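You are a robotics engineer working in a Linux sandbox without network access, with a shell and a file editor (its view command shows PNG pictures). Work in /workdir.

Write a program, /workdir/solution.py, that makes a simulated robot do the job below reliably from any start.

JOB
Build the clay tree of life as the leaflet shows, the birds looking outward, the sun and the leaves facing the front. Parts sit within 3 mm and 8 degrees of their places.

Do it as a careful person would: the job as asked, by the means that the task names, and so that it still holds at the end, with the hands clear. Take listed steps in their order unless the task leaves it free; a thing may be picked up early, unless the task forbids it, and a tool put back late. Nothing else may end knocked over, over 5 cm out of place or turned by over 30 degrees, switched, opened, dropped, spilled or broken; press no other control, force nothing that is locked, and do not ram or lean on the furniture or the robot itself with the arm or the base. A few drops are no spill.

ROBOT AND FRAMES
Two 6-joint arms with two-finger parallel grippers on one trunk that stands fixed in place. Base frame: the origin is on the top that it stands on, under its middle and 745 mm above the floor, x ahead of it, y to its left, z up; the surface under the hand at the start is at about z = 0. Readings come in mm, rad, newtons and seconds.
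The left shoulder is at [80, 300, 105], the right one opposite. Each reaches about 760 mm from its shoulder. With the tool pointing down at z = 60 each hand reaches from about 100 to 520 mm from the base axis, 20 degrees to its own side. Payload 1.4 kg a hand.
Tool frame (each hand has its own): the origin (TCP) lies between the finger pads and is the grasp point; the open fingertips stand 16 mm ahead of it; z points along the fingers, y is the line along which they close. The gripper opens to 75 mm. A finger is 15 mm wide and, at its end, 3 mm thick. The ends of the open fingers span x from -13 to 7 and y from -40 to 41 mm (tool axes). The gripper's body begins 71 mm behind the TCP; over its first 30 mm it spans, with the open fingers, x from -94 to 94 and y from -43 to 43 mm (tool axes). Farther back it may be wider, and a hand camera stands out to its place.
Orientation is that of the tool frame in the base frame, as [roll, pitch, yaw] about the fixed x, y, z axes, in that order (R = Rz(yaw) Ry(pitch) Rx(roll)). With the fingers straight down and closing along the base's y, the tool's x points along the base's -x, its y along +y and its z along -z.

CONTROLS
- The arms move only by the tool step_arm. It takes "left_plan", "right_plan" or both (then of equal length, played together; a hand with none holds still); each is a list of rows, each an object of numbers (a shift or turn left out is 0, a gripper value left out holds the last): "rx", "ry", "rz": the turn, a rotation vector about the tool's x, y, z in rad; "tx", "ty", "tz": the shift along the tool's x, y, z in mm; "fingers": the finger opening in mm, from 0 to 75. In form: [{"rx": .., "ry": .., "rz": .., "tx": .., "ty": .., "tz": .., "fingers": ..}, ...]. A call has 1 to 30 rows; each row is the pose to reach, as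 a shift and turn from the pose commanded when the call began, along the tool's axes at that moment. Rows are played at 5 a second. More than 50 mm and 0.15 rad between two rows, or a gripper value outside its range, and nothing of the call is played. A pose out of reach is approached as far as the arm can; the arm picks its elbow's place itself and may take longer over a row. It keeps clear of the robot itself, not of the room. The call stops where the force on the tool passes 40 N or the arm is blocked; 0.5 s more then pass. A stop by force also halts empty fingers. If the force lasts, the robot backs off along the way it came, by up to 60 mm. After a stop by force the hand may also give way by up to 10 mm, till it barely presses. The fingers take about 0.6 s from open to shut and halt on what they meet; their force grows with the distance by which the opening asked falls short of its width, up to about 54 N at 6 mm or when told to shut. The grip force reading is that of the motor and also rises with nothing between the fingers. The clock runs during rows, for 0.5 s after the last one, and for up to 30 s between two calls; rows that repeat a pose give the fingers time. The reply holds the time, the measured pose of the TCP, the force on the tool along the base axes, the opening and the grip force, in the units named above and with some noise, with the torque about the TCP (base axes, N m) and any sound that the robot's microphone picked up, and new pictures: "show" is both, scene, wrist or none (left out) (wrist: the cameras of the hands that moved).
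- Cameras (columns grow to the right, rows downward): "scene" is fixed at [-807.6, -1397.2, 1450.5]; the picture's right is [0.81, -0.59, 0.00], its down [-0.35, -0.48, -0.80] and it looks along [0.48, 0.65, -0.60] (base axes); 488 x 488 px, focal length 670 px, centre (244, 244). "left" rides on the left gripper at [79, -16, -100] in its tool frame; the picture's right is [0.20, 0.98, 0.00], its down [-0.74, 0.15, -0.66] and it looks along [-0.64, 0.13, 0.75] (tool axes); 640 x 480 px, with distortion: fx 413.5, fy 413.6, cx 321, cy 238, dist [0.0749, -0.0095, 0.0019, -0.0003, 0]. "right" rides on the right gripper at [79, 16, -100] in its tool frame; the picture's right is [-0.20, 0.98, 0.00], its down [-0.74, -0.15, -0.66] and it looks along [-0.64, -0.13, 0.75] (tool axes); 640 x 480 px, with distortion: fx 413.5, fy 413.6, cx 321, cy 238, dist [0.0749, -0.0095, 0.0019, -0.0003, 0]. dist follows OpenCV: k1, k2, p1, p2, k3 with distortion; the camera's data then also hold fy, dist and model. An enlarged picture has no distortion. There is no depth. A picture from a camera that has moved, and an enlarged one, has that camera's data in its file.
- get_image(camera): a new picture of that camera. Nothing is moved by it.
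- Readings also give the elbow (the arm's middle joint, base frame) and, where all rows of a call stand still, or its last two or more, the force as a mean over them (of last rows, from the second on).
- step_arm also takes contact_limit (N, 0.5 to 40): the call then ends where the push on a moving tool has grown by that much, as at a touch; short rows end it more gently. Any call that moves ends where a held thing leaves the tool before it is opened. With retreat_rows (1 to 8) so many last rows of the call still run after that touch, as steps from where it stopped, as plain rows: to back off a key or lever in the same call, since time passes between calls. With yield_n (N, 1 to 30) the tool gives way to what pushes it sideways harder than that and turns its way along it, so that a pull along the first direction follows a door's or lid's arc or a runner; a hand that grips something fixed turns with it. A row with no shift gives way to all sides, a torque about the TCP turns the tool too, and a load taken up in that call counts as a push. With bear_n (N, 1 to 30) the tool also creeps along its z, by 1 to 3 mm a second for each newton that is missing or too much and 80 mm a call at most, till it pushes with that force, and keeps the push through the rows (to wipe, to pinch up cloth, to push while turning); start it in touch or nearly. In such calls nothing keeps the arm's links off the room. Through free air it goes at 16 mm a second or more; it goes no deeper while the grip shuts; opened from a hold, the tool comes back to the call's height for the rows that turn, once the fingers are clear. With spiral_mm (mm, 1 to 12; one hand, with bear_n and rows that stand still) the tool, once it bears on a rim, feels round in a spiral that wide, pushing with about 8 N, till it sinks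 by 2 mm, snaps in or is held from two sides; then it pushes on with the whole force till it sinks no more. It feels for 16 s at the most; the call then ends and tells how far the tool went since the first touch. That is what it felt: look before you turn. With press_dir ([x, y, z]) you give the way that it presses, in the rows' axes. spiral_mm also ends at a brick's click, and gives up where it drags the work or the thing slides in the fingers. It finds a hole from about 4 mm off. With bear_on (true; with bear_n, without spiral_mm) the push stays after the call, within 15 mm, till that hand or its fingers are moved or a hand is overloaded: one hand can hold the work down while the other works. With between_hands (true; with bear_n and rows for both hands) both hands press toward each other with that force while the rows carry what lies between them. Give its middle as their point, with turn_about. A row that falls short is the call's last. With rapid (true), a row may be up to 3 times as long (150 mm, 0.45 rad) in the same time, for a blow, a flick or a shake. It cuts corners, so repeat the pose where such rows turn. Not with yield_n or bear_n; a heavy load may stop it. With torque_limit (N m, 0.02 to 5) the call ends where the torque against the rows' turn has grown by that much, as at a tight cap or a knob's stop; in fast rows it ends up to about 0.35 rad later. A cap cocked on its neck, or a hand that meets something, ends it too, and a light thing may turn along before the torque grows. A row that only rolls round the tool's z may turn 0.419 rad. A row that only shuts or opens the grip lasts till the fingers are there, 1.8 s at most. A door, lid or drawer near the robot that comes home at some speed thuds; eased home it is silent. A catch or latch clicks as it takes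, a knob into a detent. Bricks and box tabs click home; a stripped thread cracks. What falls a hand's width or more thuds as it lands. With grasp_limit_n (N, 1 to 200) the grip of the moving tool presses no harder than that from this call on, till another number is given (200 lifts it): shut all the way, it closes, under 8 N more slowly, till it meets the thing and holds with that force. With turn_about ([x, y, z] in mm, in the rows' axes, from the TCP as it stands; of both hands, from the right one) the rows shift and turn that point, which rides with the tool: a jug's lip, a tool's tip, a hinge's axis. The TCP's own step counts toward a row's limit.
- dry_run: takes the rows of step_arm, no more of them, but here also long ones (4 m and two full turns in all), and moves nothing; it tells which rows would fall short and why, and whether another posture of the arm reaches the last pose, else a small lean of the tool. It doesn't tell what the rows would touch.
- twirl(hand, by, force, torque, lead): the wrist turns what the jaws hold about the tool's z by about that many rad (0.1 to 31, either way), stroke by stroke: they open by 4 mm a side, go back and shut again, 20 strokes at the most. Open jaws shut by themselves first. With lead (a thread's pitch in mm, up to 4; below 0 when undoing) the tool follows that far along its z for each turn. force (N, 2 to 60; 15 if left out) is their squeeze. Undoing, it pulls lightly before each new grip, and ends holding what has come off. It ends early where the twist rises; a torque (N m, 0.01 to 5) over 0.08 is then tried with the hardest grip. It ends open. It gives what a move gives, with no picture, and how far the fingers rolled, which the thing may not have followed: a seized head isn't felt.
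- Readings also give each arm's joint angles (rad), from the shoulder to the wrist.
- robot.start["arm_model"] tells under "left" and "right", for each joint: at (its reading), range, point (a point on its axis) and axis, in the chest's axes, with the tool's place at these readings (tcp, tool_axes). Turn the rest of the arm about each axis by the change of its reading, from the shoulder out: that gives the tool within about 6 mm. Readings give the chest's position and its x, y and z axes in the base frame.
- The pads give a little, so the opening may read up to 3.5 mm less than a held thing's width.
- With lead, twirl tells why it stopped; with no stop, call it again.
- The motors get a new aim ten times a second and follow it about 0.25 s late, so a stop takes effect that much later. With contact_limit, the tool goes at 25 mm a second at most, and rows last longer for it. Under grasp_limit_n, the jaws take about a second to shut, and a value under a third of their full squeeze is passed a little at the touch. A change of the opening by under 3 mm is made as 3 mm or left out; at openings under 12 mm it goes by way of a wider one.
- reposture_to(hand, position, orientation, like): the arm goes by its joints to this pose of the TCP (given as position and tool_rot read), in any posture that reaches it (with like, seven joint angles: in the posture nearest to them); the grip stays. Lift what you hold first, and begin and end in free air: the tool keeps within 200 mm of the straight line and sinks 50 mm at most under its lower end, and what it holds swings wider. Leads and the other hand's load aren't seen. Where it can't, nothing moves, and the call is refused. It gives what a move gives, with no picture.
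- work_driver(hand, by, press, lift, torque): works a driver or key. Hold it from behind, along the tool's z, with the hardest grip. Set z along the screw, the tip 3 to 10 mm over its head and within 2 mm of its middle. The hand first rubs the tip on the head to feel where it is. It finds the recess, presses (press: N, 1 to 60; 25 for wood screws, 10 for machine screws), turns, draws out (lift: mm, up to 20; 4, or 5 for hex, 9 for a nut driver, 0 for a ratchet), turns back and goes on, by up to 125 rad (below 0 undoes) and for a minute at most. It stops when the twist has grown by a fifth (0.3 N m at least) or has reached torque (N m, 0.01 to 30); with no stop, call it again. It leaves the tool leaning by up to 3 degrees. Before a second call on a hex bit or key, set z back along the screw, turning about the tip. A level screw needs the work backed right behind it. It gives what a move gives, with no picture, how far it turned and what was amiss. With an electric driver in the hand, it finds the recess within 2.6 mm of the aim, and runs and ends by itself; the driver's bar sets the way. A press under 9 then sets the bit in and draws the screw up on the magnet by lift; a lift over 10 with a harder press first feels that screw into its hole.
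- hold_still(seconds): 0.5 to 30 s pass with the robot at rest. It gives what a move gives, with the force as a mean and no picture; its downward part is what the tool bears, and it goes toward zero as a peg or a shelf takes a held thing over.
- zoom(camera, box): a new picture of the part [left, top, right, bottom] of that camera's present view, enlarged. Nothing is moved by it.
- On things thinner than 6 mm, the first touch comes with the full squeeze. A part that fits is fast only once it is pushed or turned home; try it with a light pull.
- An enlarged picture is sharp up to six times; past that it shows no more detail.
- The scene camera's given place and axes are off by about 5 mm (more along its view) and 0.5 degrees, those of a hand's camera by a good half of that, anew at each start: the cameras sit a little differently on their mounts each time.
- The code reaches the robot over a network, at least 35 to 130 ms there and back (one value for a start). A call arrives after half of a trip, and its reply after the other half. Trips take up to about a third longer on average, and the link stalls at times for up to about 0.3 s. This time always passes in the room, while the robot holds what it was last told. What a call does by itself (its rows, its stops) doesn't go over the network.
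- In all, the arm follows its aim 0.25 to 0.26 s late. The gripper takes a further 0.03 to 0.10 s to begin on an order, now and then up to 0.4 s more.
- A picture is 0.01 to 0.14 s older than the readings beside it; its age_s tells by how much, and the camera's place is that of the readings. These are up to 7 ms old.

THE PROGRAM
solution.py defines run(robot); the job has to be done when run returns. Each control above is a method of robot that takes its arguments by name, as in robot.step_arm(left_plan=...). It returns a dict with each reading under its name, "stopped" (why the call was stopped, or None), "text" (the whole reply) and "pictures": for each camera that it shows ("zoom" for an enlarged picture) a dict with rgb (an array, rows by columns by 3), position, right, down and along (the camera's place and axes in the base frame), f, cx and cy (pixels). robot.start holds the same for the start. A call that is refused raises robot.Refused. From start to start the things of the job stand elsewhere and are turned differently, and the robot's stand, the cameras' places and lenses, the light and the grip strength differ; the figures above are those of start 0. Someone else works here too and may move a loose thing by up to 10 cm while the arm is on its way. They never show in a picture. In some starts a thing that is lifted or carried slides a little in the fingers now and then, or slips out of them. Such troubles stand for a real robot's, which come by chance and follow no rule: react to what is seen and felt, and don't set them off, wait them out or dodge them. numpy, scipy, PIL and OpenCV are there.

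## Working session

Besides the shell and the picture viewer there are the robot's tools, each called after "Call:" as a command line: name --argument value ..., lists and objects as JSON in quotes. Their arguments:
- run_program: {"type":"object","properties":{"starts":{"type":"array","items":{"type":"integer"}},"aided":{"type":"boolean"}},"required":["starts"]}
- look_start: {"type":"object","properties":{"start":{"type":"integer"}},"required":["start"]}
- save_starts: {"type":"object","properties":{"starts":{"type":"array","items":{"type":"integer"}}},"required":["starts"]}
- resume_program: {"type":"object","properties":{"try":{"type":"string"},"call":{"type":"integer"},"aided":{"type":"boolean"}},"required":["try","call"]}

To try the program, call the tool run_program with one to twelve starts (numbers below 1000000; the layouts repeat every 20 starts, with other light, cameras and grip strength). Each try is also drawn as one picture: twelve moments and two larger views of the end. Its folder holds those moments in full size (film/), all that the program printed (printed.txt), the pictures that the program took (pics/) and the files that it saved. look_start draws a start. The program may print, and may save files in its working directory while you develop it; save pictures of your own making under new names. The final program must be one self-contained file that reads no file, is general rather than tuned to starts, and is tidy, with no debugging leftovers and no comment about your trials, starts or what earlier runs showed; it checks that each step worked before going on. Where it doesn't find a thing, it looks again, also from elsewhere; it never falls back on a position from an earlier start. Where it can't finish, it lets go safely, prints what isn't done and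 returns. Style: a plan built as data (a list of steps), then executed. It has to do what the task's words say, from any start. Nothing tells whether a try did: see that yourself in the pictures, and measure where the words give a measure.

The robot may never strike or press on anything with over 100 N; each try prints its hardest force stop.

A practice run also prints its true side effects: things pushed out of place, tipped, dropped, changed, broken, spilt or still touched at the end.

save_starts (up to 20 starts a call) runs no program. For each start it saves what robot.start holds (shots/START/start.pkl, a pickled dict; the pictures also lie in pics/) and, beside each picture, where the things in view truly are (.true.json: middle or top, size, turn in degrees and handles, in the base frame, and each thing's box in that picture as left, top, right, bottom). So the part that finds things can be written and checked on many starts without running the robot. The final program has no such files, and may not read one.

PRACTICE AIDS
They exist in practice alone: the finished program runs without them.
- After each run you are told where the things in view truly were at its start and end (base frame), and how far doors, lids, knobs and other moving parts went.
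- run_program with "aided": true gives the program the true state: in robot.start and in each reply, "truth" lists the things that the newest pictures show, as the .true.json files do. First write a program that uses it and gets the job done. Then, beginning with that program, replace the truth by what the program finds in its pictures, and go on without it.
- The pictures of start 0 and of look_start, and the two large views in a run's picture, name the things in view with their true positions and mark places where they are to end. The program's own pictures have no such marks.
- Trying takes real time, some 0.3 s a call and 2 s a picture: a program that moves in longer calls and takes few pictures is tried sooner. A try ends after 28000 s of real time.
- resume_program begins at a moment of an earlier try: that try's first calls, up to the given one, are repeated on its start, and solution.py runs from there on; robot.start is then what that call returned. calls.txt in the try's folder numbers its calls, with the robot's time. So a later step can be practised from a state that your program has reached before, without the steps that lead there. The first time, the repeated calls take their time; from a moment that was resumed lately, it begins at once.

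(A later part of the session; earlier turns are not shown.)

```bash
cd /workdir; cat src/a_geometry.py src/b_mesh.py src/c_models.py
```

```text
from collections import Counter, namedtuple
from copy import copy
from functools import cached_property, lru_cache
from itertools import chain, islice, product

import cv2
import numpy as np
from scipy.optimize import least_squares
from scipy.spatial import cKDTree
from scipy.spatial.distance import cdist
from scipy.spatial.transform import Rotation

# --------------------------------------------------------------------------- geometry

X, Y, Z = np.eye(3)


def length(v):
    return np.linalg.norm(v, axis=-1)


def unit(v):
    v = np.asarray(v, float)
    return v / np.maximum(length(v)[..., None], 1e-12)


def turn(vector):
    """Rotation matrix of a rotation vector, or of each of many."""
    return Rotation.from_rotvec(np.array(vector, float)).as_matrix()


def turn_vector(matrix):
    return Rotation.from_matrix(np.array(matrix)).as_rotvec()


def about(axis, degrees):
    return turn(np.multiply.outer(np.radians(degrees), axis))


def turn_onto(a, b):
    """The shortest rotation that takes direction a to direction b."""
    axis = np.cross(a, b)
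    return turn(unit(axis) * np.arctan2(length(axis), np.dot(a, b)))


def angle_between(a, b):
    return np.degrees(np.arccos(np.clip((unit(a) * unit(b)).sum(-1), -1, 1)))


def wrap(value, period):
    return (value + period / 2) % period - period / 2


def rotated(matrix, vector):
    return (matrix @ np.asarray(vector, float)[..., None])[..., 0]


def in_radians(spread):
    """Three lengths and three angles, the angles in radians."""
    return np.r_[spread[:3], np.radians(spread[3:])]


def combinations(*values):
    """One array for each list of values, which together run through all their combinations."""
    return np.array(list(product(*values)), float).T


class Pose:
    """A rigid transform, or many of them: position p (mm) and rotation matrix R."""

    def __init__(self, p=(0, 0, 0), R=np.eye(3)):
        self.p, self.R = np.array(p, float), np.array(R, float)

    @classmethod
    def from_axes(cls, p, axes):
        return cls(p, Rotation.from_matrix(np.transpose(axes)).as_matrix())

    def __mul__(self, other):
        return Pose(self.p + rotated(self.R, other.p), self.R @ other.R)

    def __call__(self, points):
        points = np.asarray(points, float)
        return points @ self.R.swapaxes(-1, -2) + (self.p[:, None] if self.p.ndim == points.ndim == 2 else self.p)

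    def __getitem__(self, index):
        return Pose(self.p[index], np.broadcast_to(self.R, self.p.shape + (3,))[index])

    def inverse(self):
        back = self.R.swapaxes(-1, -2)
        return Pose(-rotated(back, self.p), back)

    def shifted(self, by):
        return Pose(self.p + by, self.R)

    def turned(self, matrix, pivot):
        return Pose(pivot + rotated(matrix, self.p - pivot), matrix @ self.R)

    def nudged(self, step, pivot):
        """Turned about a point by the rotation vector step[3:], and shifted by step[:3]."""
        return self.turned(turn(step[3:]), pivot).shifted(step[:3])

    def step_from(self, other, point):
        """The nudge, about a point of the other pose's frame, that leads from that pose to this one."""
        return np.r_[self(point) - other(point), turn_vector(self.R @ other.R.T)]

    def towards(self, other, shares):
        return Pose(self.p + np.multiply.outer(shares, other.p - self.p),
                    turn(np.multiply.outer(shares, turn_vector(other.R @ self.R.T))) @ self.R)

    def angle_to(self, other):
        return np.degrees(length(turn_vector(other.R @ self.R.swapaxes(-1, -2))))

    @property
    def up(self):
        return self.R[..., 2]

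    @property
    def yaw(self):
        return np.degrees(np.arctan2(self.R[1, 0] - self.R[0, 1], self.R[0, 0] + self.R[1, 1]))

    @property
    def tilt(self):
        return angle_between(self.up, Z)


# --------------------------------------------------------------------------- shapes of the things

COLOURS = dict(
    orange=(175, 80, 35), pink=(190, 62, 120), yellow=(200, 155, 35), green=(62, 125, 42), lime=(135, 160, 50),
    red=(175, 48, 48), blue=(52, 82, 175), purple=(88, 50, 130), teal=(38, 112, 125), white=(185, 183, 180),
    clay=(165, 85, 58), wood=(145, 112, 68), gold=(180, 125, 28), dark=(40, 36, 34))
COLOUR_NAMES = list(COLOURS)


def skin(rings, colour):
    """Triangles over a stack of closed rings of points; colour is one name, or one for each band."""
    rings = np.asarray(rings, float)
    count, n = rings.shape[:2]
    k, i = (a.ravel() for a in np.meshgrid(np.arange(count - 1), np.arange(n), indexing='ij'))
    a, b = k * n + i, k * n + (i + 1) % n
    names = [colour] * (count - 1) if isinstance(colour, str) else colour
    paint = np.array([COLOUR_NAMES.index(name) for name in names])[k]
    return rings.reshape(-1, 3), np.r_[np.c_[a, b, b + n], np.c_[a, b + n, a + n]], np.r_[paint, paint]


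def lathe(colour, sides, profile, at=(0, 0, 0), axis=Z, phase=0, petals=0):
    """A turned body. The profile runs (radius, height[, ripple]) from the bottom over the outside to the top."""
    t = (np.arange(sides) + phase) * 2 * np.pi / sides
    rings = []
    for r, z, *ripple in profile:
        r = r + sum(ripple) * np.cos(petals * t)
        rings.append(np.c_[r * np.cos(t), r * np.sin(t), np.full(sides, z)])
    return skin(np.array(rings) @ turn_onto(Z, axis).T + at, colour)


def slab(colour, corners, half, bevel, at=(0, 0, 0), mirror=False):
    """A convex plate that faces x, with corners (y, z) running from +y over the top, and eased edges."""
    c = np.array(corners, float)
    if mirror:
        c = np.r_[c, (c * [-1, 1])[::-1]]
    out = unit(np.roll(c, -1, 0) - c) @ [[0, -1], [1, 0]]
    mitre = out + np.roll(out, 1, 0)
    inner = c - bevel * mitre / (mitre * out).sum(1, keepdims=True)
    middle = np.tile(c.mean(0), (len(c), 1))
    layers = [(middle, -half), (inner, -half), (c, bevel - half), (c, half - bevel), (inner, half), (middle, half)]
    return skin(np.array([np.c_[np.full(len(c), x), ring] for ring, x in layers]) + at, colour)


def block(colour, layers, at=(0, 0, 0)):
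    """An upright bar from layers (half length in x, half length in y, cut off the corners, height)."""
    signs = np.array([(1, 1), (1, 1), (-1, 1), (-1, 1), (-1, -1), (-1, -1), (1, -1), (1, -1)])
    cuts = np.array([(0, 1), (1, 0), (1, 0), (0, 1)] * 2)
    return skin([np.c_[signs * ([a, b] - cuts * cut), np.full(8, z)] + at for a, b, cut, z in layers], colour)


def hub(colour, sides, profile, hole):
    """A turned body with a square hole through it."""
    t = np.arange(sides) * 2 * np.pi / sides
    circle = np.c_[np.cos(t), np.sin(t)]
    square = hole * circle / np.abs(circle).max(1, keepdims=True)
    layers = [(square, profile[0][1])] + [(r * circle, z) for r, z in profile] + [(square, profile[-1][1])]
    return skin([np.c_[ring, np.full(sides, z)] for ring, z in layers + layers[:1]], colour)


def branch(colour, radius, path, sides=12):
    """A round limb along a path of (y, z)."""
    path = np.c_[np.zeros(len(path)), path]
    legs = unit(np.diff(path, axis=0))
    along = unit(np.r_[legs[:1], legs[:-1] + legs[1:], legs[-1:]])
    t = np.arange(sides)[:, None] * 2 * np.pi / sides
    rings = [p + radius * (np.cos(t) * X + np.sin(t) * np.cross(a, X)) for p, a in zip(path, along)]
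    return skin([np.tile(path[0], (sides, 1))] + rings + [np.tile(path[-1], (sides, 1))], colour)


def knob(colour, at, radius):
    profile = [(0, -1), (.4, -1), (1, -.25), (1, .25), (.4, 1), (0, 1)]
    return lathe(colour, 8, np.array(profile) * radius, at)


def around(count, solid, axis=Z, centre=(0, 0, 0)):
    """Copies of a solid, evenly spaced round an axis."""
    points, faces, paint = solid
    return merge([((points - centre) @ turn(axis * 2 * np.pi * k / count).T + centre, faces, paint)
                  for k in range(count)])


def merge(solids):
    starts = np.cumsum([0] + [len(s[0]) for s in solids])
    return (np.concatenate([s[0] for s in solids]), np.concatenate([s[1] + k for s, k in zip(solids, starts)]),
            np.concatenate([s[2] for s in solids]))


def thinned(points, spacing):
    return points[np.unique(np.floor(points / spacing), axis=0, return_index=True)[1]]


class Shape:
    """A coloured triangle mesh that knows which of its edges show from a viewpoint."""

    def __init__(self, *solids):
        self.points, faces, paint = merge(solids)
        a, b, c = self.points[faces].transpose(1, 0, 2)
        normals = np.cross(b - a, c - a)
        real = np.linalg.norm(normals, axis=1) > 1e-6
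        self.faces, self.paint, self.normals = faces[real], paint[real], unit(normals[real])
        _, first, same = np.unique(self.points.round(4) + 0.0, axis=0, return_index=True, return_inverse=True)
        ends = np.sort(first[same.ravel()][self.faces[:, [0, 1, 1, 2, 2, 0]].reshape(-1, 2)], axis=1)
        order = np.lexsort(ends.T)
        pair = np.flatnonzero((ends[order[:-1]] == ends[order[1:]]).all(1))
        self.edges = ends[order[pair]]
        self.sides = np.c_[order[pair], order[pair + 1]] // 3
        left, right = self.sides.T
        self.sharp = ((self.normals[left] * self.normals[right]).sum(1) < .6) | (self.paint[left] != self.paint[right])

    def scatter(self, count):
        """Points strewn evenly over the surface, and the face of each."""
        a, b, c = self.points[self.faces].transpose(1, 0, 2)
        area = np.cumsum(length(np.cross(b - a, c - a)))
        k = np.searchsorted(area, (np.arange(count) + .5) / count * area[-1])
        u, v = np.sort(np.outer(np.arange(count), [.754878, .569840]) % 1).T[..., None]
        return a[k] * u + b[k] * (v - u) + c[k] * (1 - v), k

    @cached_property
    def volume(self):
        a, b, c = self.points[self.faces].transpose(1, 0, 2)
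        return (np.cross(a, b) * c).sum() / 6

    @cached_property
    def cloud(self):
        """Points about 3 mm apart all over the surface."""
        return thinned(np.r_[self.points, self.scatter(30000)[0]], 3)

    def facing(self, eye):
        return ((eye - self.points[self.faces[:, 0]]) * self.normals).sum(1) > 0

    def drawn_edges(self, eye):
        front = self.facing(eye)[self.sides]
        return np.flatnonzero((front[:, 0] != front[:, 1]) | (front.all(1) & self.sharp))


RACK_TOP = 16


def hole(radius, at):
    return lathe('dark', 16, [(0, 0), (radius, 0), (radius, .05), (0, .05)], at)


def rack(radius):
    """The piece of a rack that belongs to one of its holes."""
    return Shape(block('wood', [(0, 0, 0, 0), (15, 30, 0, 0), (15, 30, 0, RACK_TOP), (0, 0, 0, RACK_TOP)]),
                 hole(radius, RACK_TOP * Z))


def peg():
    return lathe('wood', 12, [(0, -14), (2.0, -14), (3.0, -12.5), (3.0, 0), (0, 0)])


def flower(petals, heart):
    return Shape(
        peg(), lathe('green', 16, [(0, 0), (6.5, 0), (6.5, 8.2), (8.7, 12), (0, 12)]),
        lathe(petals, 48, [(0, 12), (9.4, 12, .7), (15.1, 17, 1.3), (16.2, 25, 1.5), (12.2, 27, 1.1), (5, 24.5, .4),
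                           (0, 24.5)], petals=8),
        lathe(heart, 8, [(0, 24), (5.1, 24), (5.1, 26.6), (2, 29.6), (0, 29.6)]))


def socket(y, z):
    body = lathe(['white'] * 6 + ['dark'] * 2, 20, [(0, -20.8), (8.2, -20.8), (12.5, -15.8), (12.5, -2), (11, 0),
                                                    (4.3, 0), (3.3, -1), (3.3, -15), (0, -15)], (0, y, z))
    return merge([body, knob('pink', (11.8, y, z - 10), 2.8), knob('pink', (-11.8, y, z - 10), 2.8)])


def bough(sockets, limbs, dots):
    half = [socket(y, z) for y, z in sockets] + [branch('teal', 7.3, path) for path in limbs]
    half += [knob('yellow', (x, y, z), 2.3) for y, z in dots for x in (-6.8, 6.8)]
    return Shape(hub('teal', 24, [(16, 0), (19, 4), (19, 18), (16, 22)], 7.45), around(2, merge(half)))


def make_shapes():
    return {
        'peg rack': rack(3.5),
        'candle rack': rack(8),
        'trunk': Shape(
            block('clay', [(0, 0, 0, 0), (52.4, 65, 0, 0), (52.4, 65, 0, 22), (0, 0, 0, 22)], (-2.5, 0, 0)),
            hole(3.4, (-34, 40, 22)), hole(3.4, (-34, -40, 22)),
            *[slab(colour, [(6.3, 4.3), (0, 17.2), (-6.3, 4.3)], .1, .01, (-54.9, 13.85 * (4 - k), 0))
              for k, colour in enumerate(['white', 'teal', 'yellow'] * 3)],
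            lathe('teal', 24, [(0, 22), (28, 22), (18, 37), (16, 46), (21, 60), (0, 60)]),
            around(10, knob('white', (0, 18.2, 43.2), 2.85)),
            block('wood', [(7, 7, 1.2, 60), (7, 7, 1.2, 161), (5.8, 5.8, 1.2, 162), (0, 0, 0, 162)])),
        'long bough': bough([(55, 22), (100, 32), (148, 52)],
                            [[(17, 11), (45, 10)], [(65, 10), (77.7, 10), (88.5, 20.2)],
                             [(110, 20), (123.8, 20.4), (136, 40)]], [(30, 12), (77.7, 11), (124, 21)]),
        'short bough': bough([(50, 28), (94, 46)],
                             [[(17, 11), (27.6, 10.5), (38.5, 16)], [(60, 16), (72, 16.3), (82.3, 34)]],
                             [(27.7, 12), (72, 17)]),
        'bead': Shape(lathe(['purple'] * 3 + ['gold'] + ['purple'] * 5, 24, [
            (10.5, 0), (16, 0), (14.7, 5.5), (21, 18), (21, 22), (14.7, 34.5), (16, 40), (10.5, 40), (10.5, 20),
            (10.5, 0)])),
        'sun': Shape(
            lathe('gold', 20, [(0, 0), (15.5, 0), (19, 4), (19, 17.3), (15.5, 21.7), (7.3, 28.3), (0, 28.3)]),
            lathe('gold', 24, [(0, -7.5), (10, -6.6), (20.1, -4), (20.1, 4), (10, 6.6), (0, 7.5)], (0, 0, 47.2), X),
            around(12, block('orange', [(2.9, 4.7, 0, 66), (2.9, .1, 0, 76), (0, 0, 0, 76)]), X, (0, 0, 47.2)),
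            *[lathe('dark', 12, [(0, -7.3), (2, -7.3), (2, -3), (0, -3)], (0, y, 51.1), X) for y in (5.4, -5.4)]),
        'holder': Shape(peg(), lathe('orange', 24, [
            (0, 0), (6.5, 0), (9.1, 3.0), (17, 8), (17, 10), (12, 10), (12.5, 22), (9, 22), (7.4, 19.2), (7.4, 9),
            (0, 9)])),
        'candle': Shape(lathe('white', 16, [(0, 0), (6.0, 0), (7, 1.0), (7, 70.5), (3, 76.5), (0, 76.5)]),
                        lathe('white', 6, [(0, 76.5), (.7, 76.5), (.7, 83.5), (0, 83.5)])),
        'pink flower': flower('pink', 'yellow'),
        'yellow flower': flower('yellow', 'pink'),
        'pear': Shape(peg(), lathe('lime', 16, [(0, 0), (6.0, 0), (12.1, 7.0), (12.1, 15.7), (7.1, 23.6), (5.2, 29),
                                                (2.5, 30), (0, 30)]),
                      lathe('dark', 6, [(0, 30), (1, 30), (1, 34), (0, 34)])),
        'apple': Shape(peg(), lathe('red', 16, [(0, 0), (6.1, 0), (13, 7.0), (13.1, 18.3), (8.1, 24.4), (0, 24.4)]),
                       lathe('dark', 6, [(0, 24.4), (1, 24.4), (1, 27.8), (0, 27.8)])),
        'leaf': Shape(
            peg(), lathe('green', 16, [(0, 0), (7, 0), (6, 6), (0, 6)]),
            slab('green', [(4.3, 5), (11.2, 15.9), (11.8, 18.3), (10.6, 20.5), (.7, 34.8), (-.8, 34.8), (-8.8, 23),
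                           (-10.5, 18.2), (-9.8, 13.1), (-4.4, 5)], 3.7, .8),
            slab('white', [(.75, 6.1), (.75, 29.3), (-.75, 29.3), (-.75, 6.1)], .1, .01, (-4.4, 0, 0))),
        'bird': Shape(
            peg(), lathe('yellow', 16, [(0, 0), (7, 0), (5.4, 8), (0, 8)]),
            lathe('blue', 16, [(0, -15), (4.6, -15), (8.3, -11), (10, -5), (10, 0), (9.2, 5), (6.5, 11), (3.4, 17),
                               (0, 17)], (0, 0, 16.2), unit([0, 10, -2])),
            lathe('blue', 12, [(0, -6.6), (2.9, -6.6), (7.1, -1.9), (7.1, 1.9), (2.9, 6.6), (0, 6.6)], (0, -12.1, 29.1)),
            lathe('yellow', 8, [(0, 0), (2.6, 0), (.4, 7.3), (0, 7.3)], (0, -19, 29.1), -Y),
            slab('pink', [(16, 14.6), (27.9, 24.2), (22, 32.9), (11.7, 20.2)], 2.8, .2),
            *[slab('white', [(11.8, 17.2), (-4.3, 18.7), (-5.8, 16.5), (-3.7, 13.1), (-.6, 11.7)], .9, .2, (x, 0, 0))
              for x in (9.9, -9.9)],
            *[knob('dark', (x, -14.2, 31.2), 1.15) for x in (6.5, -6.5)]),
    }


SHAPES = make_shapes()
```

```bash
cd /workdir; cat src/d_vision.py src/d_zgrid.py
```

```text
# --------------------------------------------------------------------------- seeing

PALETTE = np.array(list(COLOURS.values()), np.float32)
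DARK, WHITE, WOOD = map(COLOUR_NAMES.index, ('dark', 'white', 'wood'))
UNKNOWN = -1
WHOLE = (np.zeros(3), np.inf)
SEEN, FOUND, CERTAIN = .25, .36, .55      # scores of a fit: where a thing is expected, anywhere, and beyond doubt


def camera_of(data):
    return Pose.from_axes(data['position'], [data['right'], data['down'], data['along']])


class Picture:
    """An undistorted picture with the place of the camera that took it."""

    def __init__(self, rgb, focal, centre, camera):
        some = rgb[::4, ::4].reshape(-1, 3).astype(float)
        greys = some[(np.ptp(some, axis=1) < .22 * some.max(1)) & (some.mean(1) > 85)]
        grey = np.median(greys, 0) if len(greys) > .03 * len(some) else np.full(3, 140.)
        self.rgb = (rgb * (grey.mean() / grey)).astype(np.float32)
        self.focal, self.centre, self.camera = np.array(focal, float), np.array(centre, float), camera
        self.size = np.array(rgb.shape[1::-1])
        self.blurred, self.hands = {}, []     # hands: the (shape, pose in the camera's frame) that hide part of the view

    @classmethod
    def of(cls, data, camera):
        rgb, focal, centre = data['rgb'], (data['f'], data.get('fy', data['f'])), (data['cx'], data['cy'])
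        if 'dist' in data:
            lens = np.array([[focal[0], 0, centre[0] - .5], [0, focal[1], centre[1] - .5], [0, 0, 1]])
            maps = cv2.initUndistortRectifyMap(lens, np.array(data['dist'], float), None, lens, rgb.shape[1::-1],
                                               cv2.CV_32FC1)
            rgb = cv2.remap(rgb, *maps, cv2.INTER_CUBIC, borderMode=cv2.BORDER_REPLICATE)
        return cls(rgb, focal, centre, camera)

    def taken_from(self, camera):
        twin = copy(self)
        twin.camera = camera
        return twin

    def pixels(self, local):
        """Where points of the camera's frame show."""
        return self.centre + self.focal * local[..., :2] / np.maximum(local[..., 2:], 1)

    def project(self, points):
        return self.pixels(self.camera.inverse()(points))

    def rays(self, uv):
        flat = (np.asarray(uv, float) - self.centre) / self.focal
        return np.concatenate([flat, np.ones_like(flat[..., :1])], -1)

    def on_level(self, uv, height):
        ray = self.rays(uv) @ self.camera.R.T
        return self.camera.p + ray * (height - self.camera.p[2]) / np.minimum(ray[..., 2:], -1e-3)

    def holds(self, uv, margin=0):
        return ((uv > margin) & (uv < self.size - margin)).all(-1)

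    @cached_property
    def uncovered(self):
        """A mask of the pixels that no hand covers."""
        mask = np.ones(self.size[::-1], np.uint8)
        for shape, place in self.hands:
            corners = place(shape.points)[shape.faces]
            for triangle in self.pixels(corners[corners[..., 2].min(1) > 5]):
                cv2.fillConvexPoly(mask, triangle.astype(np.int32), 0)
        return cv2.erode(mask, np.ones((7, 7), np.uint8), borderValue=0) > 0

    def shows(self, points):
        u, v = np.clip(self.project(points), 0, self.size - 1).astype(int).T
        return self.uncovered[v, u]

    def sample(self, uv, blur):
        if blur not in self.blurred:
            self.blurred[blur] = cv2.GaussianBlur(self.rgb, (0, 0), blur)
        return cv2.remap(self.blurred[blur], (uv - .5).astype(np.float32), None, cv2.INTER_LINEAR,
                         borderMode=cv2.BORDER_REPLICATE)


def likeness(rgb, paint):
    """How well colours agree with paints (indices that broadcast), whatever the shading: 0 to 1."""
    def split(colour):
        level = colour.mean(-1)
        chroma = (colour - level[..., None]) / (level[..., None] + 8)
        return level, chroma, np.sqrt((chroma ** 2).sum(-1)) + 1e-6

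    level, chroma, strength = split(rgb)
    _, wanted, wanted_strength = split(PALETTE[paint])
    hue = (chroma * wanted).sum(-1) / (strength * wanted_strength)
    coloured = np.exp((hue - 1) / .045) * np.clip(strength / wanted_strength * 2.5 - .5, 0, 1)
    white = np.clip(2 - strength / .2, 0, 1) * np.clip(level / 30 - 1.5, 0, 1)
    dark = np.clip(3 - level / 55, 0, 1)
    return np.where(paint == DARK, dark, np.where(paint == WHITE, white, coloured))


def cast(picture, things, uv):
    """Depth and face of the nearest of some (shape, pose) at each pixel."""
    depth, face = np.full(len(uv), np.inf), np.full(len(uv), UNKNOWN)
    for shape, pose in things:
        seen = picture.camera.inverse() * pose
        local = seen(shape.points)
        flat = picture.pixels(local)
        if (flat.min(0) > uv.max(0)).any() or (flat.max(0) < uv.min(0)).any():
            continue
        front = np.flatnonzero(shape.facing(seen.inverse().p) & (local[shape.faces, 2].min(1) > 5))
        corners = flat[shape.faces[front]]
        low, high = corners.min(1), corners.max(1)
        near = ((high > uv.min(0)) & (low < uv.max(0))).all(1)
        front, corners, low, high = front[near], corners[near], low[near], high[near]
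        i, k = np.nonzero((uv[:, :1] >= low[:, 0]) & (uv[:, :1] <= high[:, 0])
                          & (uv[:, 1:] >= low[:, 1]) & (uv[:, 1:] <= high[:, 1]))
        d = corners[k] - uv[i, None]
        w = d[:, [1, 2, 0], 0] * d[:, [2, 0, 1], 1] - d[:, [1, 2, 0], 1] * d[:, [2, 0, 1], 0]
        inside = (w <= 0).all(1) & (w.sum(1) < -1e-9)
        i, k, w = i[inside], front[k[inside]], w[inside]
        z = w.sum(1) / (w / local[shape.faces[k], 2]).sum(1)
        np.minimum.at(depth, i, z)
        nearest = z <= depth[i]
        face[i[nearest]] = k[nearest]
    return depth, face


class Outline:
    """Points on the edges of a shape that a picture should show, with the paint on both their sides.

    focus is a sphere (centre in the shape's frame, radius) beyond which edges are left out.
    """

    def __init__(self, picture, shape, pose, others=(), focus=WHOLE, count=500):
        seen = picture.camera.inverse() * pose
        ends = shape.edges[shape.drawn_edges(seen.inverse().p)]
        local = seen(shape.points[ends])
        flat = picture.pixels(local)
        span = length(flat[:, 1] - flat[:, 0])
        span *= (local[..., 2].min(1) > 20) & (flat.max(1) > 0).all(1) & (flat.min(1) < picture.size).all(1)
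        span *= length(np.clip(focus[0], shape.points[ends].min(1), shape.points[ends].max(1)) - focus[0]) < focus[1]
        total = np.cumsum(span)
        marks = np.arange(.5, total[-1], max(total[-1] / (2 * count), 1.5))
        k = np.searchsorted(total, marks)
        self.ends, self.share = ends[k], ((total[k] - marks) / span[k])[:, None]
        self.points = shape.points[self.ends[:, 0]] * (1 - self.share) + shape.points[self.ends[:, 1]] * self.share
        self.normal = unit(flat[k, 1] - flat[k, 0]) @ [[0, -1], [1, 0]]
        self.uv = picture.pixels(seen(self.points))
        self.paint = self.glare = np.zeros((len(k), 2), int)
        self.keep(picture.holds(self.uv, 5) & (length(self.points - focus[0]) < focus[1]))
        if not len(self.uv):
            return
        probes = self.uv + self.normal * np.array([-.02, .02, -2, 2])[:, None, None]
        depth, face = (a.reshape(4, -1) for a in cast(picture, [(shape, pose)], probes.reshape(-1, 2)))
        z = seen(self.points)[:, 2]
        shown = depth[:2].max(0) > z - .25
        probes = self.uv + self.normal * np.array([-4, 4])[:, None, None]
        screens = [*others, *((hand, picture.camera * place) for hand, place in picture.hands)]
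        shown &= cast(picture, screens, probes.reshape(-1, 2))[0].reshape(2, -1).min(0) > z - 3
        face = face[2:].T
        self.paint = np.where(face >= 0, shape.paint[face], UNKNOWN)
        grazing = (shape.normals[face] * unit(seen.inverse().p - self.points)[:, None]).sum(-1)
        self.glare = (face >= 0) * (shape.normals[face] @ pose.R[2] > .6) * np.clip(3.2 - 5 * grazing, 0, .7)
        self.keep(shown & (self.paint.max(1) >= 0))

    def keep(self, which):
        for name in ('ends', 'share', 'points', 'normal', 'uv', 'paint', 'glare'):
            setattr(self, name, getattr(self, name)[which])

    @property
    def weight(self):
        """Creases within one paint show only where the light favours them."""
        return np.where(self.paint[:, 0] == self.paint[:, 1], .3, 1)

    def agreement(self, before, after):
        """How well the colours on the two sides of candidate edges suit each point."""
        paint = self.paint[:, None]
        like = [likeness(rgb, paint.max(2) * (paint[..., k] < 0) + paint[..., k] * (paint[..., k] >= 0))
                for k, rgb in enumerate((before, after))]
        like = [np.maximum(a, self.glare[:, None, k] * np.clip(rgb.mean(-1) / 30 - 3, 0, 1))     # tops mirror the light
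                for k, (a, rgb) in enumerate(zip(like, (before, after)))]
        plain = np.isin(paint.max(2), (WHITE, DARK))
        like = [np.where(paint[..., k] >= 0, .05 + .95 * a, 1 - np.where(plain, 0, .7) * a) for k, a in enumerate(like)]
        return like[0] * like[1]


def contrast(a, b):
    return np.sqrt(((a - b) ** 2).sum(-1)) / (a.mean(-1) + b.mean(-1) + 60)


def best_shift(picture, outline, reach):
    """The shift in the picture, within reach pixels, that lays an outline best on what is there."""
    step = max(reach / 14, 1.0)
    u, v = np.meshgrid(*[np.arange(-reach, reach + .1, step)] * 2)
    shifts = np.c_[u.ravel(), v.ravel()]
    outline.keep(slice(None, None, len(outline.uv) // 160 + 1))
    gap = outline.normal[:, None] * (1 + step)
    before, after = (picture.sample(outline.uv[:, None] + shifts + side * gap, round(step * .5, 1)) for side in (-1, 1))
    score = outline.weight @ (np.tanh(contrast(before, after) / .12) * outline.agreement(before, after))
    return shifts[np.argmax(score * (1 - .1 * (shifts ** 2).sum(1) / reach ** 2))]


def find_edges(picture, outline, reach):
    """For each point of an outline: how far along its normal the edge is, and how surely."""
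    steps = np.arange(-int(reach) - 4, int(reach) + 5)
    line = outline.uv[:, None] + outline.normal[:, None] * steps[:, None]
    along = (outline.normal @ [[0, 1], [-1, 0]])[:, None]
    rgb = sum(picture.sample(line + k * along, .7) for k in (-1, 0, 1)) / 3
    slope = np.sqrt(((rgb[:, 2:] - rgb[:, :-2]) ** 2).sum(-1))[:, 1:-1]
    left, middle, right = slope[:, :-2], slope[:, 1:-1], slope[:, 2:]
    before, after = rgb[:, :-6], rgb[:, 6:]
    strength = np.tanh(contrast(rgb[:, 1:-5], rgb[:, 5:-1]) / .09) * outline.agreement(before, after)
    strength *= (middle >= left) & (middle > right) & picture.holds(line[:, 3:-3], 3)
    offset = steps[3:-3] + .5 * (left - right) / np.minimum(left - 2 * middle + right, -1e-6)
    best = (np.arange(len(rgb)), np.argmax(strength * np.exp(-.5 * (steps[3:-3] / reach) ** 2), 1))
    return np.clip(offset[best], -reach - 1, reach + 1), strength[best] * outline.weight


def edge_slopes(picture, outline, pose, pivot):
    """How the points of an outline move along their normals as the thing shifts, and turns about a point of it."""
    local = picture.camera.inverse()(pose(outline.points))
    n = outline.normal * picture.focal / local[:, 2:]
    push = np.c_[n, -(n * local[:, :2]).sum(1) / local[:, 2]] @ picture.camera.R.T
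    return np.c_[push, np.cross((outline.points - pivot) @ pose.R.T, push)]


class Fit:
    """The pose in which a shape agrees best with some pictures.

    spread holds the doubt about the guess: mm along, then degrees about, the world's axes.
    score tells what share of the outline was found where it belongs, and count how many of its points were in view.
    sharpness tells how firmly the pixels hold the pose against nudges about the middle of focus.
    """

    def __init__(self, pictures, shape, guess, spread, others=(), search=4.0, focus=WHOLE):
        self.pose, self.score, self.count, self.scores = guess, 0.0, 0, np.zeros(len(pictures))
        prior, pivot = np.diag(in_radians(spread) ** -2), focus[0]

        def outlines():
            return [Outline(picture, shape, self.pose, others, focus) for picture in pictures]

        if search:
            self.shift_into_place(pictures, outlines(), search, prior[:3, :3])
        for reach in (9, 6, 4, 3, 2):
            used = [(k, p, o) for k, (p, o) in enumerate(zip(pictures, outlines())) if len(o.uv) > 8]
            if not used:
                return
            offset, sure = np.concatenate([find_edges(p, o, reach) for _, p, o in used], axis=1)
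            slopes = np.concatenate([edge_slopes(p, o, self.pose, pivot) for _, p, o in used])
            share = np.concatenate([np.full(len(o.uv), min(1, 60 / len(o.uv))) for *_, o in used])
            drift, step = self.pose.step_from(guess, pivot), np.zeros(6)
            for scale in reach * np.array([.6, .4, .3, .25, .25]):
                weighted = slopes.T * sure * share / (scale + (offset - slopes @ step) ** 2 / scale) ** 2
                step = np.linalg.solve(weighted @ slopes + prior, weighted @ offset - prior @ drift)
            self.pose = self.pose.nudged(step, self.pose(pivot))
        found = np.minimum(sure * 2, 1) * np.exp(-.5 * ((offset - slopes @ step) / 1.2) ** 2)
        possible = np.minimum(np.concatenate([o.weight for *_, o in used]) * 2, 1)
        source = np.concatenate([np.full(len(o.uv), k) for k, _, o in used])
        self.scores = np.bincount(source, found, len(pictures)) / (np.bincount(source, possible, len(pictures)) + 3)
        self.score, self.count = found.sum() / (possible.sum() + 3), len(sure)
        self.sharpness, self.middle = weighted @ slopes, self.pose(np.vstack([o.points for *_, o in used]).mean(0))

    def shift_into_place(self, pictures, outlines, search, prior):
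        information, pull = prior.copy(), np.zeros(3)
        for picture, outline in zip(pictures, outlines):
            if len(outline.uv) > 8:
                middle = picture.camera.inverse()(self.pose(outline.points.mean(0)))
                scale = picture.focal[0] / middle[2]
                slopes = np.c_[np.eye(2), -middle[:2] / middle[2]] @ picture.camera.R.T
                information += 4 * slopes.T @ slopes
                pull += 4 * slopes.T @ best_shift(picture, outline, search * scale) / scale
        self.pose = self.pose.shifted(np.linalg.solve(information, pull))


def best_fit(pictures, shape, tries, spread, others=(), focus=WHOLE):
    """The best fit from some (guess, search), the likeliest first, tried until one is certain."""
    fits = []
    for guess, search in tries:
        fits.append(Fit(pictures, shape, guess, spread, others, search, focus))
        if fits[-1].score > CERTAIN:
            break
    return fits[np.argmax([fit.score * (1 - .03 * k) for k, fit in enumerate(fits)])]


# --------------------------------------------------------------------------- the mat's grid as a ruler

GRID = 20.0


def grid_lines(picture):
    """Points on thin dark lines over plain grey, with the direction of the line at each."""
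    soft = cv2.GaussianBlur(picture.rgb, (0, 0), 1.2)
    level = cv2.GaussianBlur(np.log(picture.rgb.mean(2) + 5), (0, 0), 1.5)
    gx, gy = (cv2.Sobel(level, cv2.CV_32F, *order) / 8 for order in ((1, 0), (0, 1)))
    xx, yy, xy = (cv2.Sobel(level, cv2.CV_32F, *order) / 4 for order in ((2, 0), (0, 2), (1, 1)))
    plain = (np.ptp(soft, axis=2) < .24 * soft.max(2)) & (soft.mean(2) > 65) & (np.hypot(gx, gy) < .035)
    plain = cv2.erode(plain.astype(np.uint8), np.ones((9, 9), np.uint8), borderValue=0) > 0
    bend = np.maximum((xx + yy) / 2 + np.hypot((xx - yy) / 2, xy), 1e-6)
    angle = .5 * np.arctan2(*(cv2.GaussianBlur(a * bend, (0, 0), 3) for a in (2 * xy, xx - yy)))
    normal = np.dstack([np.cos(angle), np.sin(angle)])
    step = -normal * ((gx * normal[..., 0] + gy * normal[..., 1]) / bend)[..., None]
    v, u = np.nonzero(plain & (bend > .003) & (np.abs(xx + yy - bend) < .35 * bend) & (np.abs(step).max(2) < .5))
    return np.c_[u, v] + step[v, u] + .5, normal[v, u] @ [[0, 1], [-1, 0]]


def camera_over_grid(picture, tolerance):
    """The camera's pose over the grid, its x and y only to within a square; None if too little grid shows.

    tolerance is the angle (rad) by which the pose that the picture came with may be wrong.
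    """
    uv, along = grid_lines(picture)
    rays = picture.rays(uv)
    low = (unit(rays) @ picture.camera.R.T)[:, 2] < -.3
    if low.sum() < 500:
        return None
    rays, planes = rays[low], unit(np.cross(rays, picture.rays(uv + along))[low])
    each, R = np.arange(len(rays)), picture.camera.R
    normals = planes @ R.T
    R = turn(-Z * np.angle(np.exp(4j * np.arctan2(normals[:, 1], normals[:, 0])).sum()) / 4) @ R
    for scale in np.geomspace(tolerance, .015, 15):
        normals = planes @ R.T
        runs = np.abs(normals[:, :2]).argmin(1)
        error, slopes = normals[each, runs], np.cross(normals, np.eye(3)[runs])
        weighted = slopes.T * np.exp(-.5 * (error / scale) ** 2)
        R = turn(-np.linalg.solve(weighted @ slopes + 1e-3 * np.eye(3), weighted @ error)) @ R
    straight = (np.abs(error) < .04) & ((rays @ R.T)[:, 2] < -.2)
    rays, across, each = rays[straight], 1 - runs[straight], np.arange(straight.sum())

    def reach():
        directions = rays @ R.T
        return directions / -directions[:, 2:]

    heights = picture.camera.p[2] * np.exp(np.arange(-1.5, 1.5, .002 / tolerance) * tolerance)
    waves = np.exp(2j * np.pi / GRID * np.outer(heights, reach()[each, across])) @ np.eye(2)[across]
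    best = np.abs(waves).sum(1).argmax()
    place = np.r_[-np.angle(waves[best]) * GRID / (2 * np.pi), heights[best]]
    for scale in np.geomspace(2, .3, 15):
        arms = reach() * place[2]
        error = wrap((place + arms)[each, across], GRID)
        slopes = np.c_[np.eye(2)[across], arms[each, across] / place[2]]
        slopes = np.c_[slopes, np.cross(arms, slopes)]
        weight = np.exp(-.5 * (error / scale) ** 2)
        step = -np.linalg.solve((slopes.T * weight) @ slopes + 1e-6 * np.eye(6), (slopes.T * weight) @ error)
        place, R = place + step[:3], turn(step[3:]) @ R
    if weight.sum() < 500 or weight.mean() < .45 or (weight @ np.eye(2)[across]).min() < 100:
        return None
    return Pose(place, R)
```

```bash
cd /workdir; cat src/e_arm.py
```

```text
# --------------------------------------------------------------------------- the arms

JOINTS = [0, 1, 3, 4, 5, 6]                                   # the third reading is of a fixed joint
FRICTION = np.array([6.5, 3.5, 17.5, 13, 11.5, 12]) * 1e-3    # rad by which each joint trails its command,
LOAD_FRICTION = np.array([0, 2.1, 0, 0, 0, 0]) * 1e-3         # and more for each N m that it bears
BACKLASH = np.array([1.5, .5, .2, .3, .8, .4]) * 1e-3         # rad by which each link trails its motor
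SAG = np.array([0, 1.2, 1, 10, 10, 0]) * 1e-3                 # rad by which each link gives to 1 N m
DROOP = np.array([0, 3, 4.5, 11, 12, 0]) * 1e-10              # rad for each mm^3 of clay held and mm of its lever
MASSES = np.array([1.4, 1.0, .45, .4, .8])
JOINT_MARGIN = .06
OPEN = 75.0
SHORTFALLS = 'out of reach', "would meet the robot's body"


class Setback(Exception):
    """A step went wrong in a way that a new attempt may mend."""


def hand_turn(yaw, pitch, roll=0):
    """The tool pointing down, then leaning by pitch with its fingertips toward yaw, and sideways by roll."""
    return about(Z, yaw) @ about(-Y, pitch) @ about(X, roll + 0 * yaw) @ np.diag([-1., 1, -1])


# A finger's sections: the place along the tool's z, where it begins and ends along x, and its thickness.
FINGER = np.array([(-60, -94, 7, 23), (-47, -94, 7, 20), (-33, -50, 7, 14.9), (-15, -29.2, 7, 7.2), (1, -18.2, 7, 4),
                   (15.5, -5.3, 5.4, 2.9)])


@lru_cache(None)
def hand_shape(gap, side):
    """The gripper as a camera sees it."""
    def finger(sign):
        rings = [[(x, sign * (gap / 2 + y), z) for x, y in [(front, 0), (front, thick), (back, thick), (back, 0)][::sign]]
                 for z, back, front, thick in FINGER]
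        return skin([[np.mean(rings[0], 0)] * 4] + rings + [[np.mean(rings[-1], 0)] * 4], 'dark')

    rails, faces, paint = block('dark', [(0, 0, 0, -84), (52, 45, 0, -84), (52, 45, 0, -58), (0, 0, 0, -58)])
    return Shape(finger(1), finger(-1), (rails - 43 * X, faces, paint),
                 lathe('dark', 8, [(0, -240), (34, -240), (34, -84), (0, -84)], -44 * X),
                 knob('dark', (88, -18 * side, -110), 19))


@lru_cache(None)
def hand_spheres(gap, side):
    """Spheres (x, y, z, radius) that fill the gripper and its camera."""
    spheres = []
    for z in (14.5, 10.5, 6, 1, -5, -12, -20, -29, -39, -51):
        back, front, thick = (np.interp(z, FINGER[:, 0], column) for column in FINGER.T[1:])
        row = np.linspace(back + thick / 2, front - thick / 2, int((front - back) / max(thick, 5)) + 2)
        spheres += [(x, sign * (gap + thick) / 2, z, thick / 2) for x in row for sign in (1, -1)]
    spheres += [(x, y, -71, 13) for x in (-84, -64, -44, -24, -4) for y in (-34, -17, 0, 17, 34)]
    spheres += [(-44, 0, z, 30) for z in (-100, -125, -150)] + [(-80, 0, -95, 18), (86, -17 * side, -108, 20)]
    spheres += [(x, -side * (x + 44) / 7.6, -114, 7) for x in (-5, 10, 25, 40, 55)]
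    return np.array(spheres)


class Chain:
    """An arm's kinematics as the robot tells them, for many postures at once."""

    def __init__(self, model, chest):
        self.rest = np.array(model['at'])[JOINTS]
        self.low, self.high = np.array(model['range'])[JOINTS].T
        self.pivots = chest(np.array(model['point'])[JOINTS])
        self.axes = unit(np.array(model['axis'])[JOINTS]) @ chest.R.T
        self.tool = chest * Pose.from_axes(model['tcp'], model['tool_axes'])
        self.cross = np.cross(np.eye(3), self.axes[:, None])

    def forward(self, q):
        """The tool's pose, and a point on each joint's axis with that axis."""
        change = (np.asarray(q) - self.rest)[..., None, None]
        turns = np.eye(3) + np.sin(change) * self.cross + (1 - np.cos(change)) * (self.cross @ self.cross)
        link, pivots, axes = Pose(np.zeros(np.shape(q)[:-1] + (3,))), [], []
        for j, (pivot, axis) in enumerate(zip(self.pivots, self.axes)):
            link = link * Pose(pivot - turns[..., j, :, :] @ pivot, turns[..., j, :, :])
            pivots.append(link.p + link.R @ pivot)
            axes.append(link.R @ axis)
        return link * self.tool, np.stack(pivots, -2), np.stack(axes, -2)

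    def load(self, q):
        """The torque of the arm's own weight at each joint, N m."""
        tool, pivots, axes = self.forward(q)
        centres = np.concatenate([(pivots[..., 1:4, :] + pivots[..., 2:5, :]) / 2, pivots[..., 4:5, :],
                                  tool([-30, 0, -110])[..., None, :]], -2)
        borne = np.triu(np.ones((6, 5)), -1) * MASSES
        moment = borne @ centres - borne.sum(1)[:, None] * pivots
        return 9.81e-3 * (np.cross(moment, -Z) * axes).sum(-1)

    def solve(self, goal, near=None, margin=0.0):
        """Joint angles for tool poses, and by how much each is missed (mm, or 1/200 rad)."""
        if near is None:
            towards = goal.p - 130 * goal.up - self.pivots[0]
            swing = np.arctan2(towards[..., 1], towards[..., 0])
            twist = np.arctan2(-goal.R[..., 0, 1], goal.R[..., 1, 1])
            near = self.rest + np.multiply.outer(swing, np.eye(6)[0] * self.axes[0, 2]) + np.multiply.outer(
                wrap(twist - swing, 2 * np.pi), np.eye(6)[5] * self.axes[5, 2])
        q = np.clip(near + 0 * goal.p[..., :1], self.low + margin, self.high - margin)
        for damping in (900, 400, 100, 25, 25, 9, 9, 4, 4, 1, 1, 1, 1, 1):
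            tool, pivots, axes = self.forward(q)
            error = np.concatenate([goal.p - tool.p, 200 * turn_vector(goal.R @ tool.R.swapaxes(-1, -2))], -1)
            if length(error).max() < .002:
                break
            slopes = np.concatenate([np.cross(axes, tool.p[..., None, :] - pivots), 200 * axes], -1)
            normal = slopes @ slopes.swapaxes(-1, -2) + damping * np.eye(6)
            step = np.linalg.solve(normal, slopes @ error[..., None])[..., 0]
            step /= np.maximum(np.abs(step).max(-1, keepdims=True) / .5, 1)
            q = np.clip(q + step, self.low + margin, self.high - margin)
        return q, length(error)


class Calibration:
    """Where links and hand camera truly are, in the frame of the mat's grid, for given motor angles."""

    SPREAD = np.r_[[.03] * 6, [.4] * 3, [.006] * 3, [.001, .0005, .001, .003, .003, .001], [15] * 3, .02, .02, .5]

    def __init__(self, chain, mount):
        self.chain, self.told_mount, self.seen_mount, self.samples = chain, mount, mount, []
        self.use(np.zeros(len(self.SPREAD)))

    def use(self, values):
        self.values = values
        self.offsets, shift, twist, sag, place, lean = np.split(values * self.SPREAD, [6, 9, 12, 18, 21])
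        self.sag = SAG + sag
        self.mount = Pose(shift, turn(twist)) * self.seen_mount
        self.base = Pose(place).turned(turn(lean), self.chain.tool.p)

    def links(self, motors, play):
        return motors + self.offsets + self.sag * self.chain.load(motors) - BACKLASH * play

    def motors(self, links, play):
        return links - self.offsets - self.sag * self.chain.load(links - self.offsets) + BACKLASH * play

    def camera(self, motors, play):
        return self.base * self.chain.forward(self.links(motors, play))[0] * self.mount

    def errors(self):
        motors, play, places, turns = (np.array(column) for column in zip(*self.samples))
        camera = self.camera(motors, play)
        shift = places - camera.p
        return np.c_[wrap(shift[:, :2], GRID), shift[:, 2], turn_vector(turns @ camera.R.swapaxes(-1, -2))]

    def fit(self, across=1.0):
        def misfit(values):
            self.use(values)
            return np.r_[(self.errors() * [across / .7, across / .7, 1 / .7, 330, 330, 330]).ravel(), values]

        self.use(least_squares(misfit, self.values, loss='soft_l1', max_nfev=15).x)

    def slide(self, by):
        self.use(self.values + np.r_[np.zeros(18), by, np.zeros(4)] / self.SPREAD)

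    def find_mount(self, pictures, side):
        """Where the camera sits on the hand, from where the open fingertips show in its pictures."""
        pictures = [Picture(p.rgb, p.focal, p.centre, self.told_mount) for p in pictures]
        fingers = Fit(pictures, hand_shape(OPEN, side), Pose(), (3, 3, 3, .2, .2, .2), search=9, focus=(np.zeros(3), 50))
        self.seen_mount = fingers.pose.inverse() * self.told_mount

    def first_fit(self):
        """The grid tells places only to within a square: fit heights and turns first, then find its phase."""
        self.fit(across=0)
        self.slide(np.angle(np.exp(2j * np.pi * self.errors()[:, :2] / GRID).sum(0)) * GRID / (2 * np.pi))
        self.fit()


class Arm:
    """One arm with its gripper and camera. Postures are true link angles, poses are in the mat's frame."""

    def __init__(self, robot, side):
        self.robot, self.side, self.sign, start = robot, side, 1 if side == 'left' else -1, robot.start
        self.chain = Chain(start['arm_model'][side], Pose.from_axes(start['chest position'], start['chest axes']))
        self.motors, self.play, self.bias = self.chain.rest, np.zeros(6), np.zeros(6)
        self.read(start)
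        self.command = self.told
        self.lens = start['pictures'][side]
        self.calibration = Calibration(self.chain, self.told.inverse() * camera_of(self.lens))
        self.held = self.carrier = None

    def read(self, reply):
        self.reply, self.gap = reply, reply[f'{self.side}_finger_gap']
        self.told = Pose(reply[f'{self.side}_position'],
                         Rotation.from_euler('xyz', reply[f'{self.side}_tool_rot']).as_matrix())
        self.motors = self.chain.solve(self.told, np.array(reply[f'{self.side}_joint angles'])[JOINTS])[0]

    @property
    def posture(self):
        return self.calibration.links(self.motors, self.play)

    @property
    def pose(self):
        return self.tool_at(self.posture)

    def tool_at(self, posture):
        return self.calibration.base * self.chain.forward(posture)[0]

    @property
    def camera(self):
        return self.pose * self.calibration.mount

    def nudge(self, step):
        """Correct where the hand is by what its camera shows close by."""
        self.calibration.base = self.calibration.base.nudged(step, self.pose.p)

    def forget_nudges(self):
        self.calibration.use(self.calibration.values)

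    def solve(self, goal, near=None, margin=JOINT_MARGIN):
        return self.chain.solve(self.calibration.base.inverse() * goal, near, margin)

    def between(self, a, b):
        """Postures from a to b, a brisk row apart."""
        path = self.tool_at(np.linspace(a, b, 5))
        count = max(length(np.diff(path.p, axis=0)).sum() / 22, np.abs(b - a).max() / .08, 1)
        return np.linspace(a, b, int(np.ceil(count)) + 1)[1:]

    def anchor(self):
        """Command a pose outright, so that later rows count from a pose that is known."""
        self.command = self.told
        self.read(self.robot.reposture_to(
            hand=self.side, position=self.command.p.tolist(), like=list(self.reply[f'{self.side}_joint angles']),
            orientation=Rotation.from_matrix(self.command.R).as_euler('xyz').tolist()))

    def send(self, poses, fingers=None, **options):
        """One call of rows to poses in the robot's own frame."""
        steps = self.command.inverse() * poses
        rows = [dict(zip(('tx', 'ty', 'tz', 'rx', 'ry', 'rz'), row))
                for row in np.c_[steps.p, turn_vector(steps.R)].tolist()]
        if fingers is not None:
            rows = [dict(row, fingers=float(fingers)) for row in rows]
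        self.read(self.robot.step_arm(**{f'{self.side}_plan': rows}, **options))
        self.command = poses[-1]
        trouble = self.reply['stopped'] or next((words for words in SHORTFALLS if words in self.reply['text']), None)
        if trouble:
            self.anchor()
            raise Setback(f'the {self.side} arm stopped: {trouble}')

    def run_through(self, commands, fingers=None):
        """Command motor angles row by row, with more rows where a step would be too long."""
        commands = np.vstack([self.chain.solve(self.command, self.motors)[0], commands])
        commands = np.clip(commands, self.chain.low + .003, self.chain.high - .003)
        poses = self.chain.forward(commands)[0]
        parts = np.ceil(np.maximum(length(np.diff(poses.p, axis=0)) / 46, poses[:-1].angle_to(poses[1:]) / 8) + 1e-9)
        rows = np.vstack([np.linspace(a, b, int(n) + 1)[1:] for a, b, n in zip(commands, commands[1:], parts)])
        for chunk in np.array_split(rows, -(-len(rows) // 30)):
            self.send(self.chain.forward(chunk)[0], fingers)

    def friction(self):
        return FRICTION + LOAD_FRICTION * np.abs(self.chain.load(self.motors))

    def trim(self, postures):
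        """What to add to the motors' aims: what was learnt of their errors, and a lead against the load in the hand."""
        if not self.held:
            return self.bias
        tool, pivots, axes = self.chain.forward(postures)
        levers = (np.cross(tool.p[..., None, :] - pivots, -Z) * axes).sum(-1)
        return self.bias - DROOP * self.held.shape.volume * levers

    def plays_along(self, postures):
        """Which side of its backlash each joint is on at each of some postures, passed one after the other."""
        plays, last = [self.play], self.posture
        for posture in postures:
            moved = np.abs(posture - last) > 6e-4
            plays.append(np.where(moved, np.sign(posture - last), plays[-1]))
            last = np.where(moved, posture, last)
        return np.array(plays[1:])

    def sweep(self, postures, fingers=None):
        """A brisk move through postures, the commands leading by what friction will hold back."""
        plays = self.plays_along(postures)
        aims = self.calibration.motors(postures, plays) + self.trim(postures)
        lead = plays * self.friction()
        self.run_through(np.vstack([aims + lead, aims[-1] + lead[-1], aims[-1] + lead[-1], aims[-1]]), fingers)
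        self.play = plays[-1]

    def inch(self, goal, pace=2.5, learn=True):
        """A slow straight move in small surges, which keep the joints from sticking; returns how far it is off."""
        start = self.pose
        count = int(np.ceil(max(length(goal.p - start.p), 2 * start.angle_to(goal)) / (4 * pace) + 1e-9))
        postures, miss = self.solve(start.towards(goal, np.arange(1, count + 1) / count), self.posture, 0)
        if miss.max() > 2:
            raise Setback(f'the {self.side} arm cannot reach that far')
        plays = self.plays_along(postures)
        aims = self.calibration.motors(postures, plays)
        surge = np.where(plays == 0, 1, plays) * self.friction()
        line = aims + self.trim(postures)
        beats = [(aim, push * 1.25) for aim, push in zip(line, surge)] + [(line[-1], surge[-1] * k) for k in (1.25, 1.1)]
        self.run_through([aim + sign * push for aim, push in beats for sign in (1, 1, -1, -1)] + [line[-1]])
        self.play = plays[-1]
        if learn:
            self.bias = np.clip(self.bias + .45 * (aims[-1] - self.motors), -.04, .04)
        return self.pose.p - goal.p

    def settle(self, goal, within, pace=2.5):
        """Go straight to a pose in free air, and try again while it is missed by more than within (mm, or x, y, z)."""
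        for _ in range(3):
            if length(self.inch(goal, pace) / within) < 1:
                return

    def set_fingers(self, opening, **options):
        self.send(Pose([self.command.p] * 3, [self.command.R] * 3), opening, **options)

    def release(self, opening):
        """Let what is held rest where it is, and open the fingers."""
        self.held = None
        self.run_through([self.motors + self.bias] * 3, opening)

    def placed(self, data):
        """A picture of this hand's camera, at the camera's true place."""
        told = camera_of(data) * self.calibration.told_mount.inverse()
        self.motors = self.chain.solve(told, self.motors)[0]
        picture = Picture.of(data, self.calibration.camera(self.motors, self.play))
        picture.hands = [(hand_shape(round(self.gap), self.sign), self.calibration.mount.inverse())]
        return picture

    def look(self):
        return self.placed(self.robot.get_image(camera=self.side)['pictures'][self.side])

    def look_at(self, points, most=4.0):
        """An enlarged picture of the part of the view that holds some points."""
        lens, size = self.lens, np.array(self.lens['rgb'].shape[1::-1])
        local = self.camera.inverse()(points)
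        uv = [lens['cx'], lens['cy']] + lens['f'] * local[:, :2] / np.maximum(local[:, 2:], 1)
        span = size * np.clip((np.ptp(uv, axis=0) / size).max(), 1 / most, .98)
        corner = np.clip((uv.min(0) + uv.max(0) - span) / 2, 0, size - span)
        box = np.r_[corner, corner + span].astype(int).tolist()
        return self.placed(self.robot.zoom(camera=self.side, box=box)['pictures']['zoom'])
```

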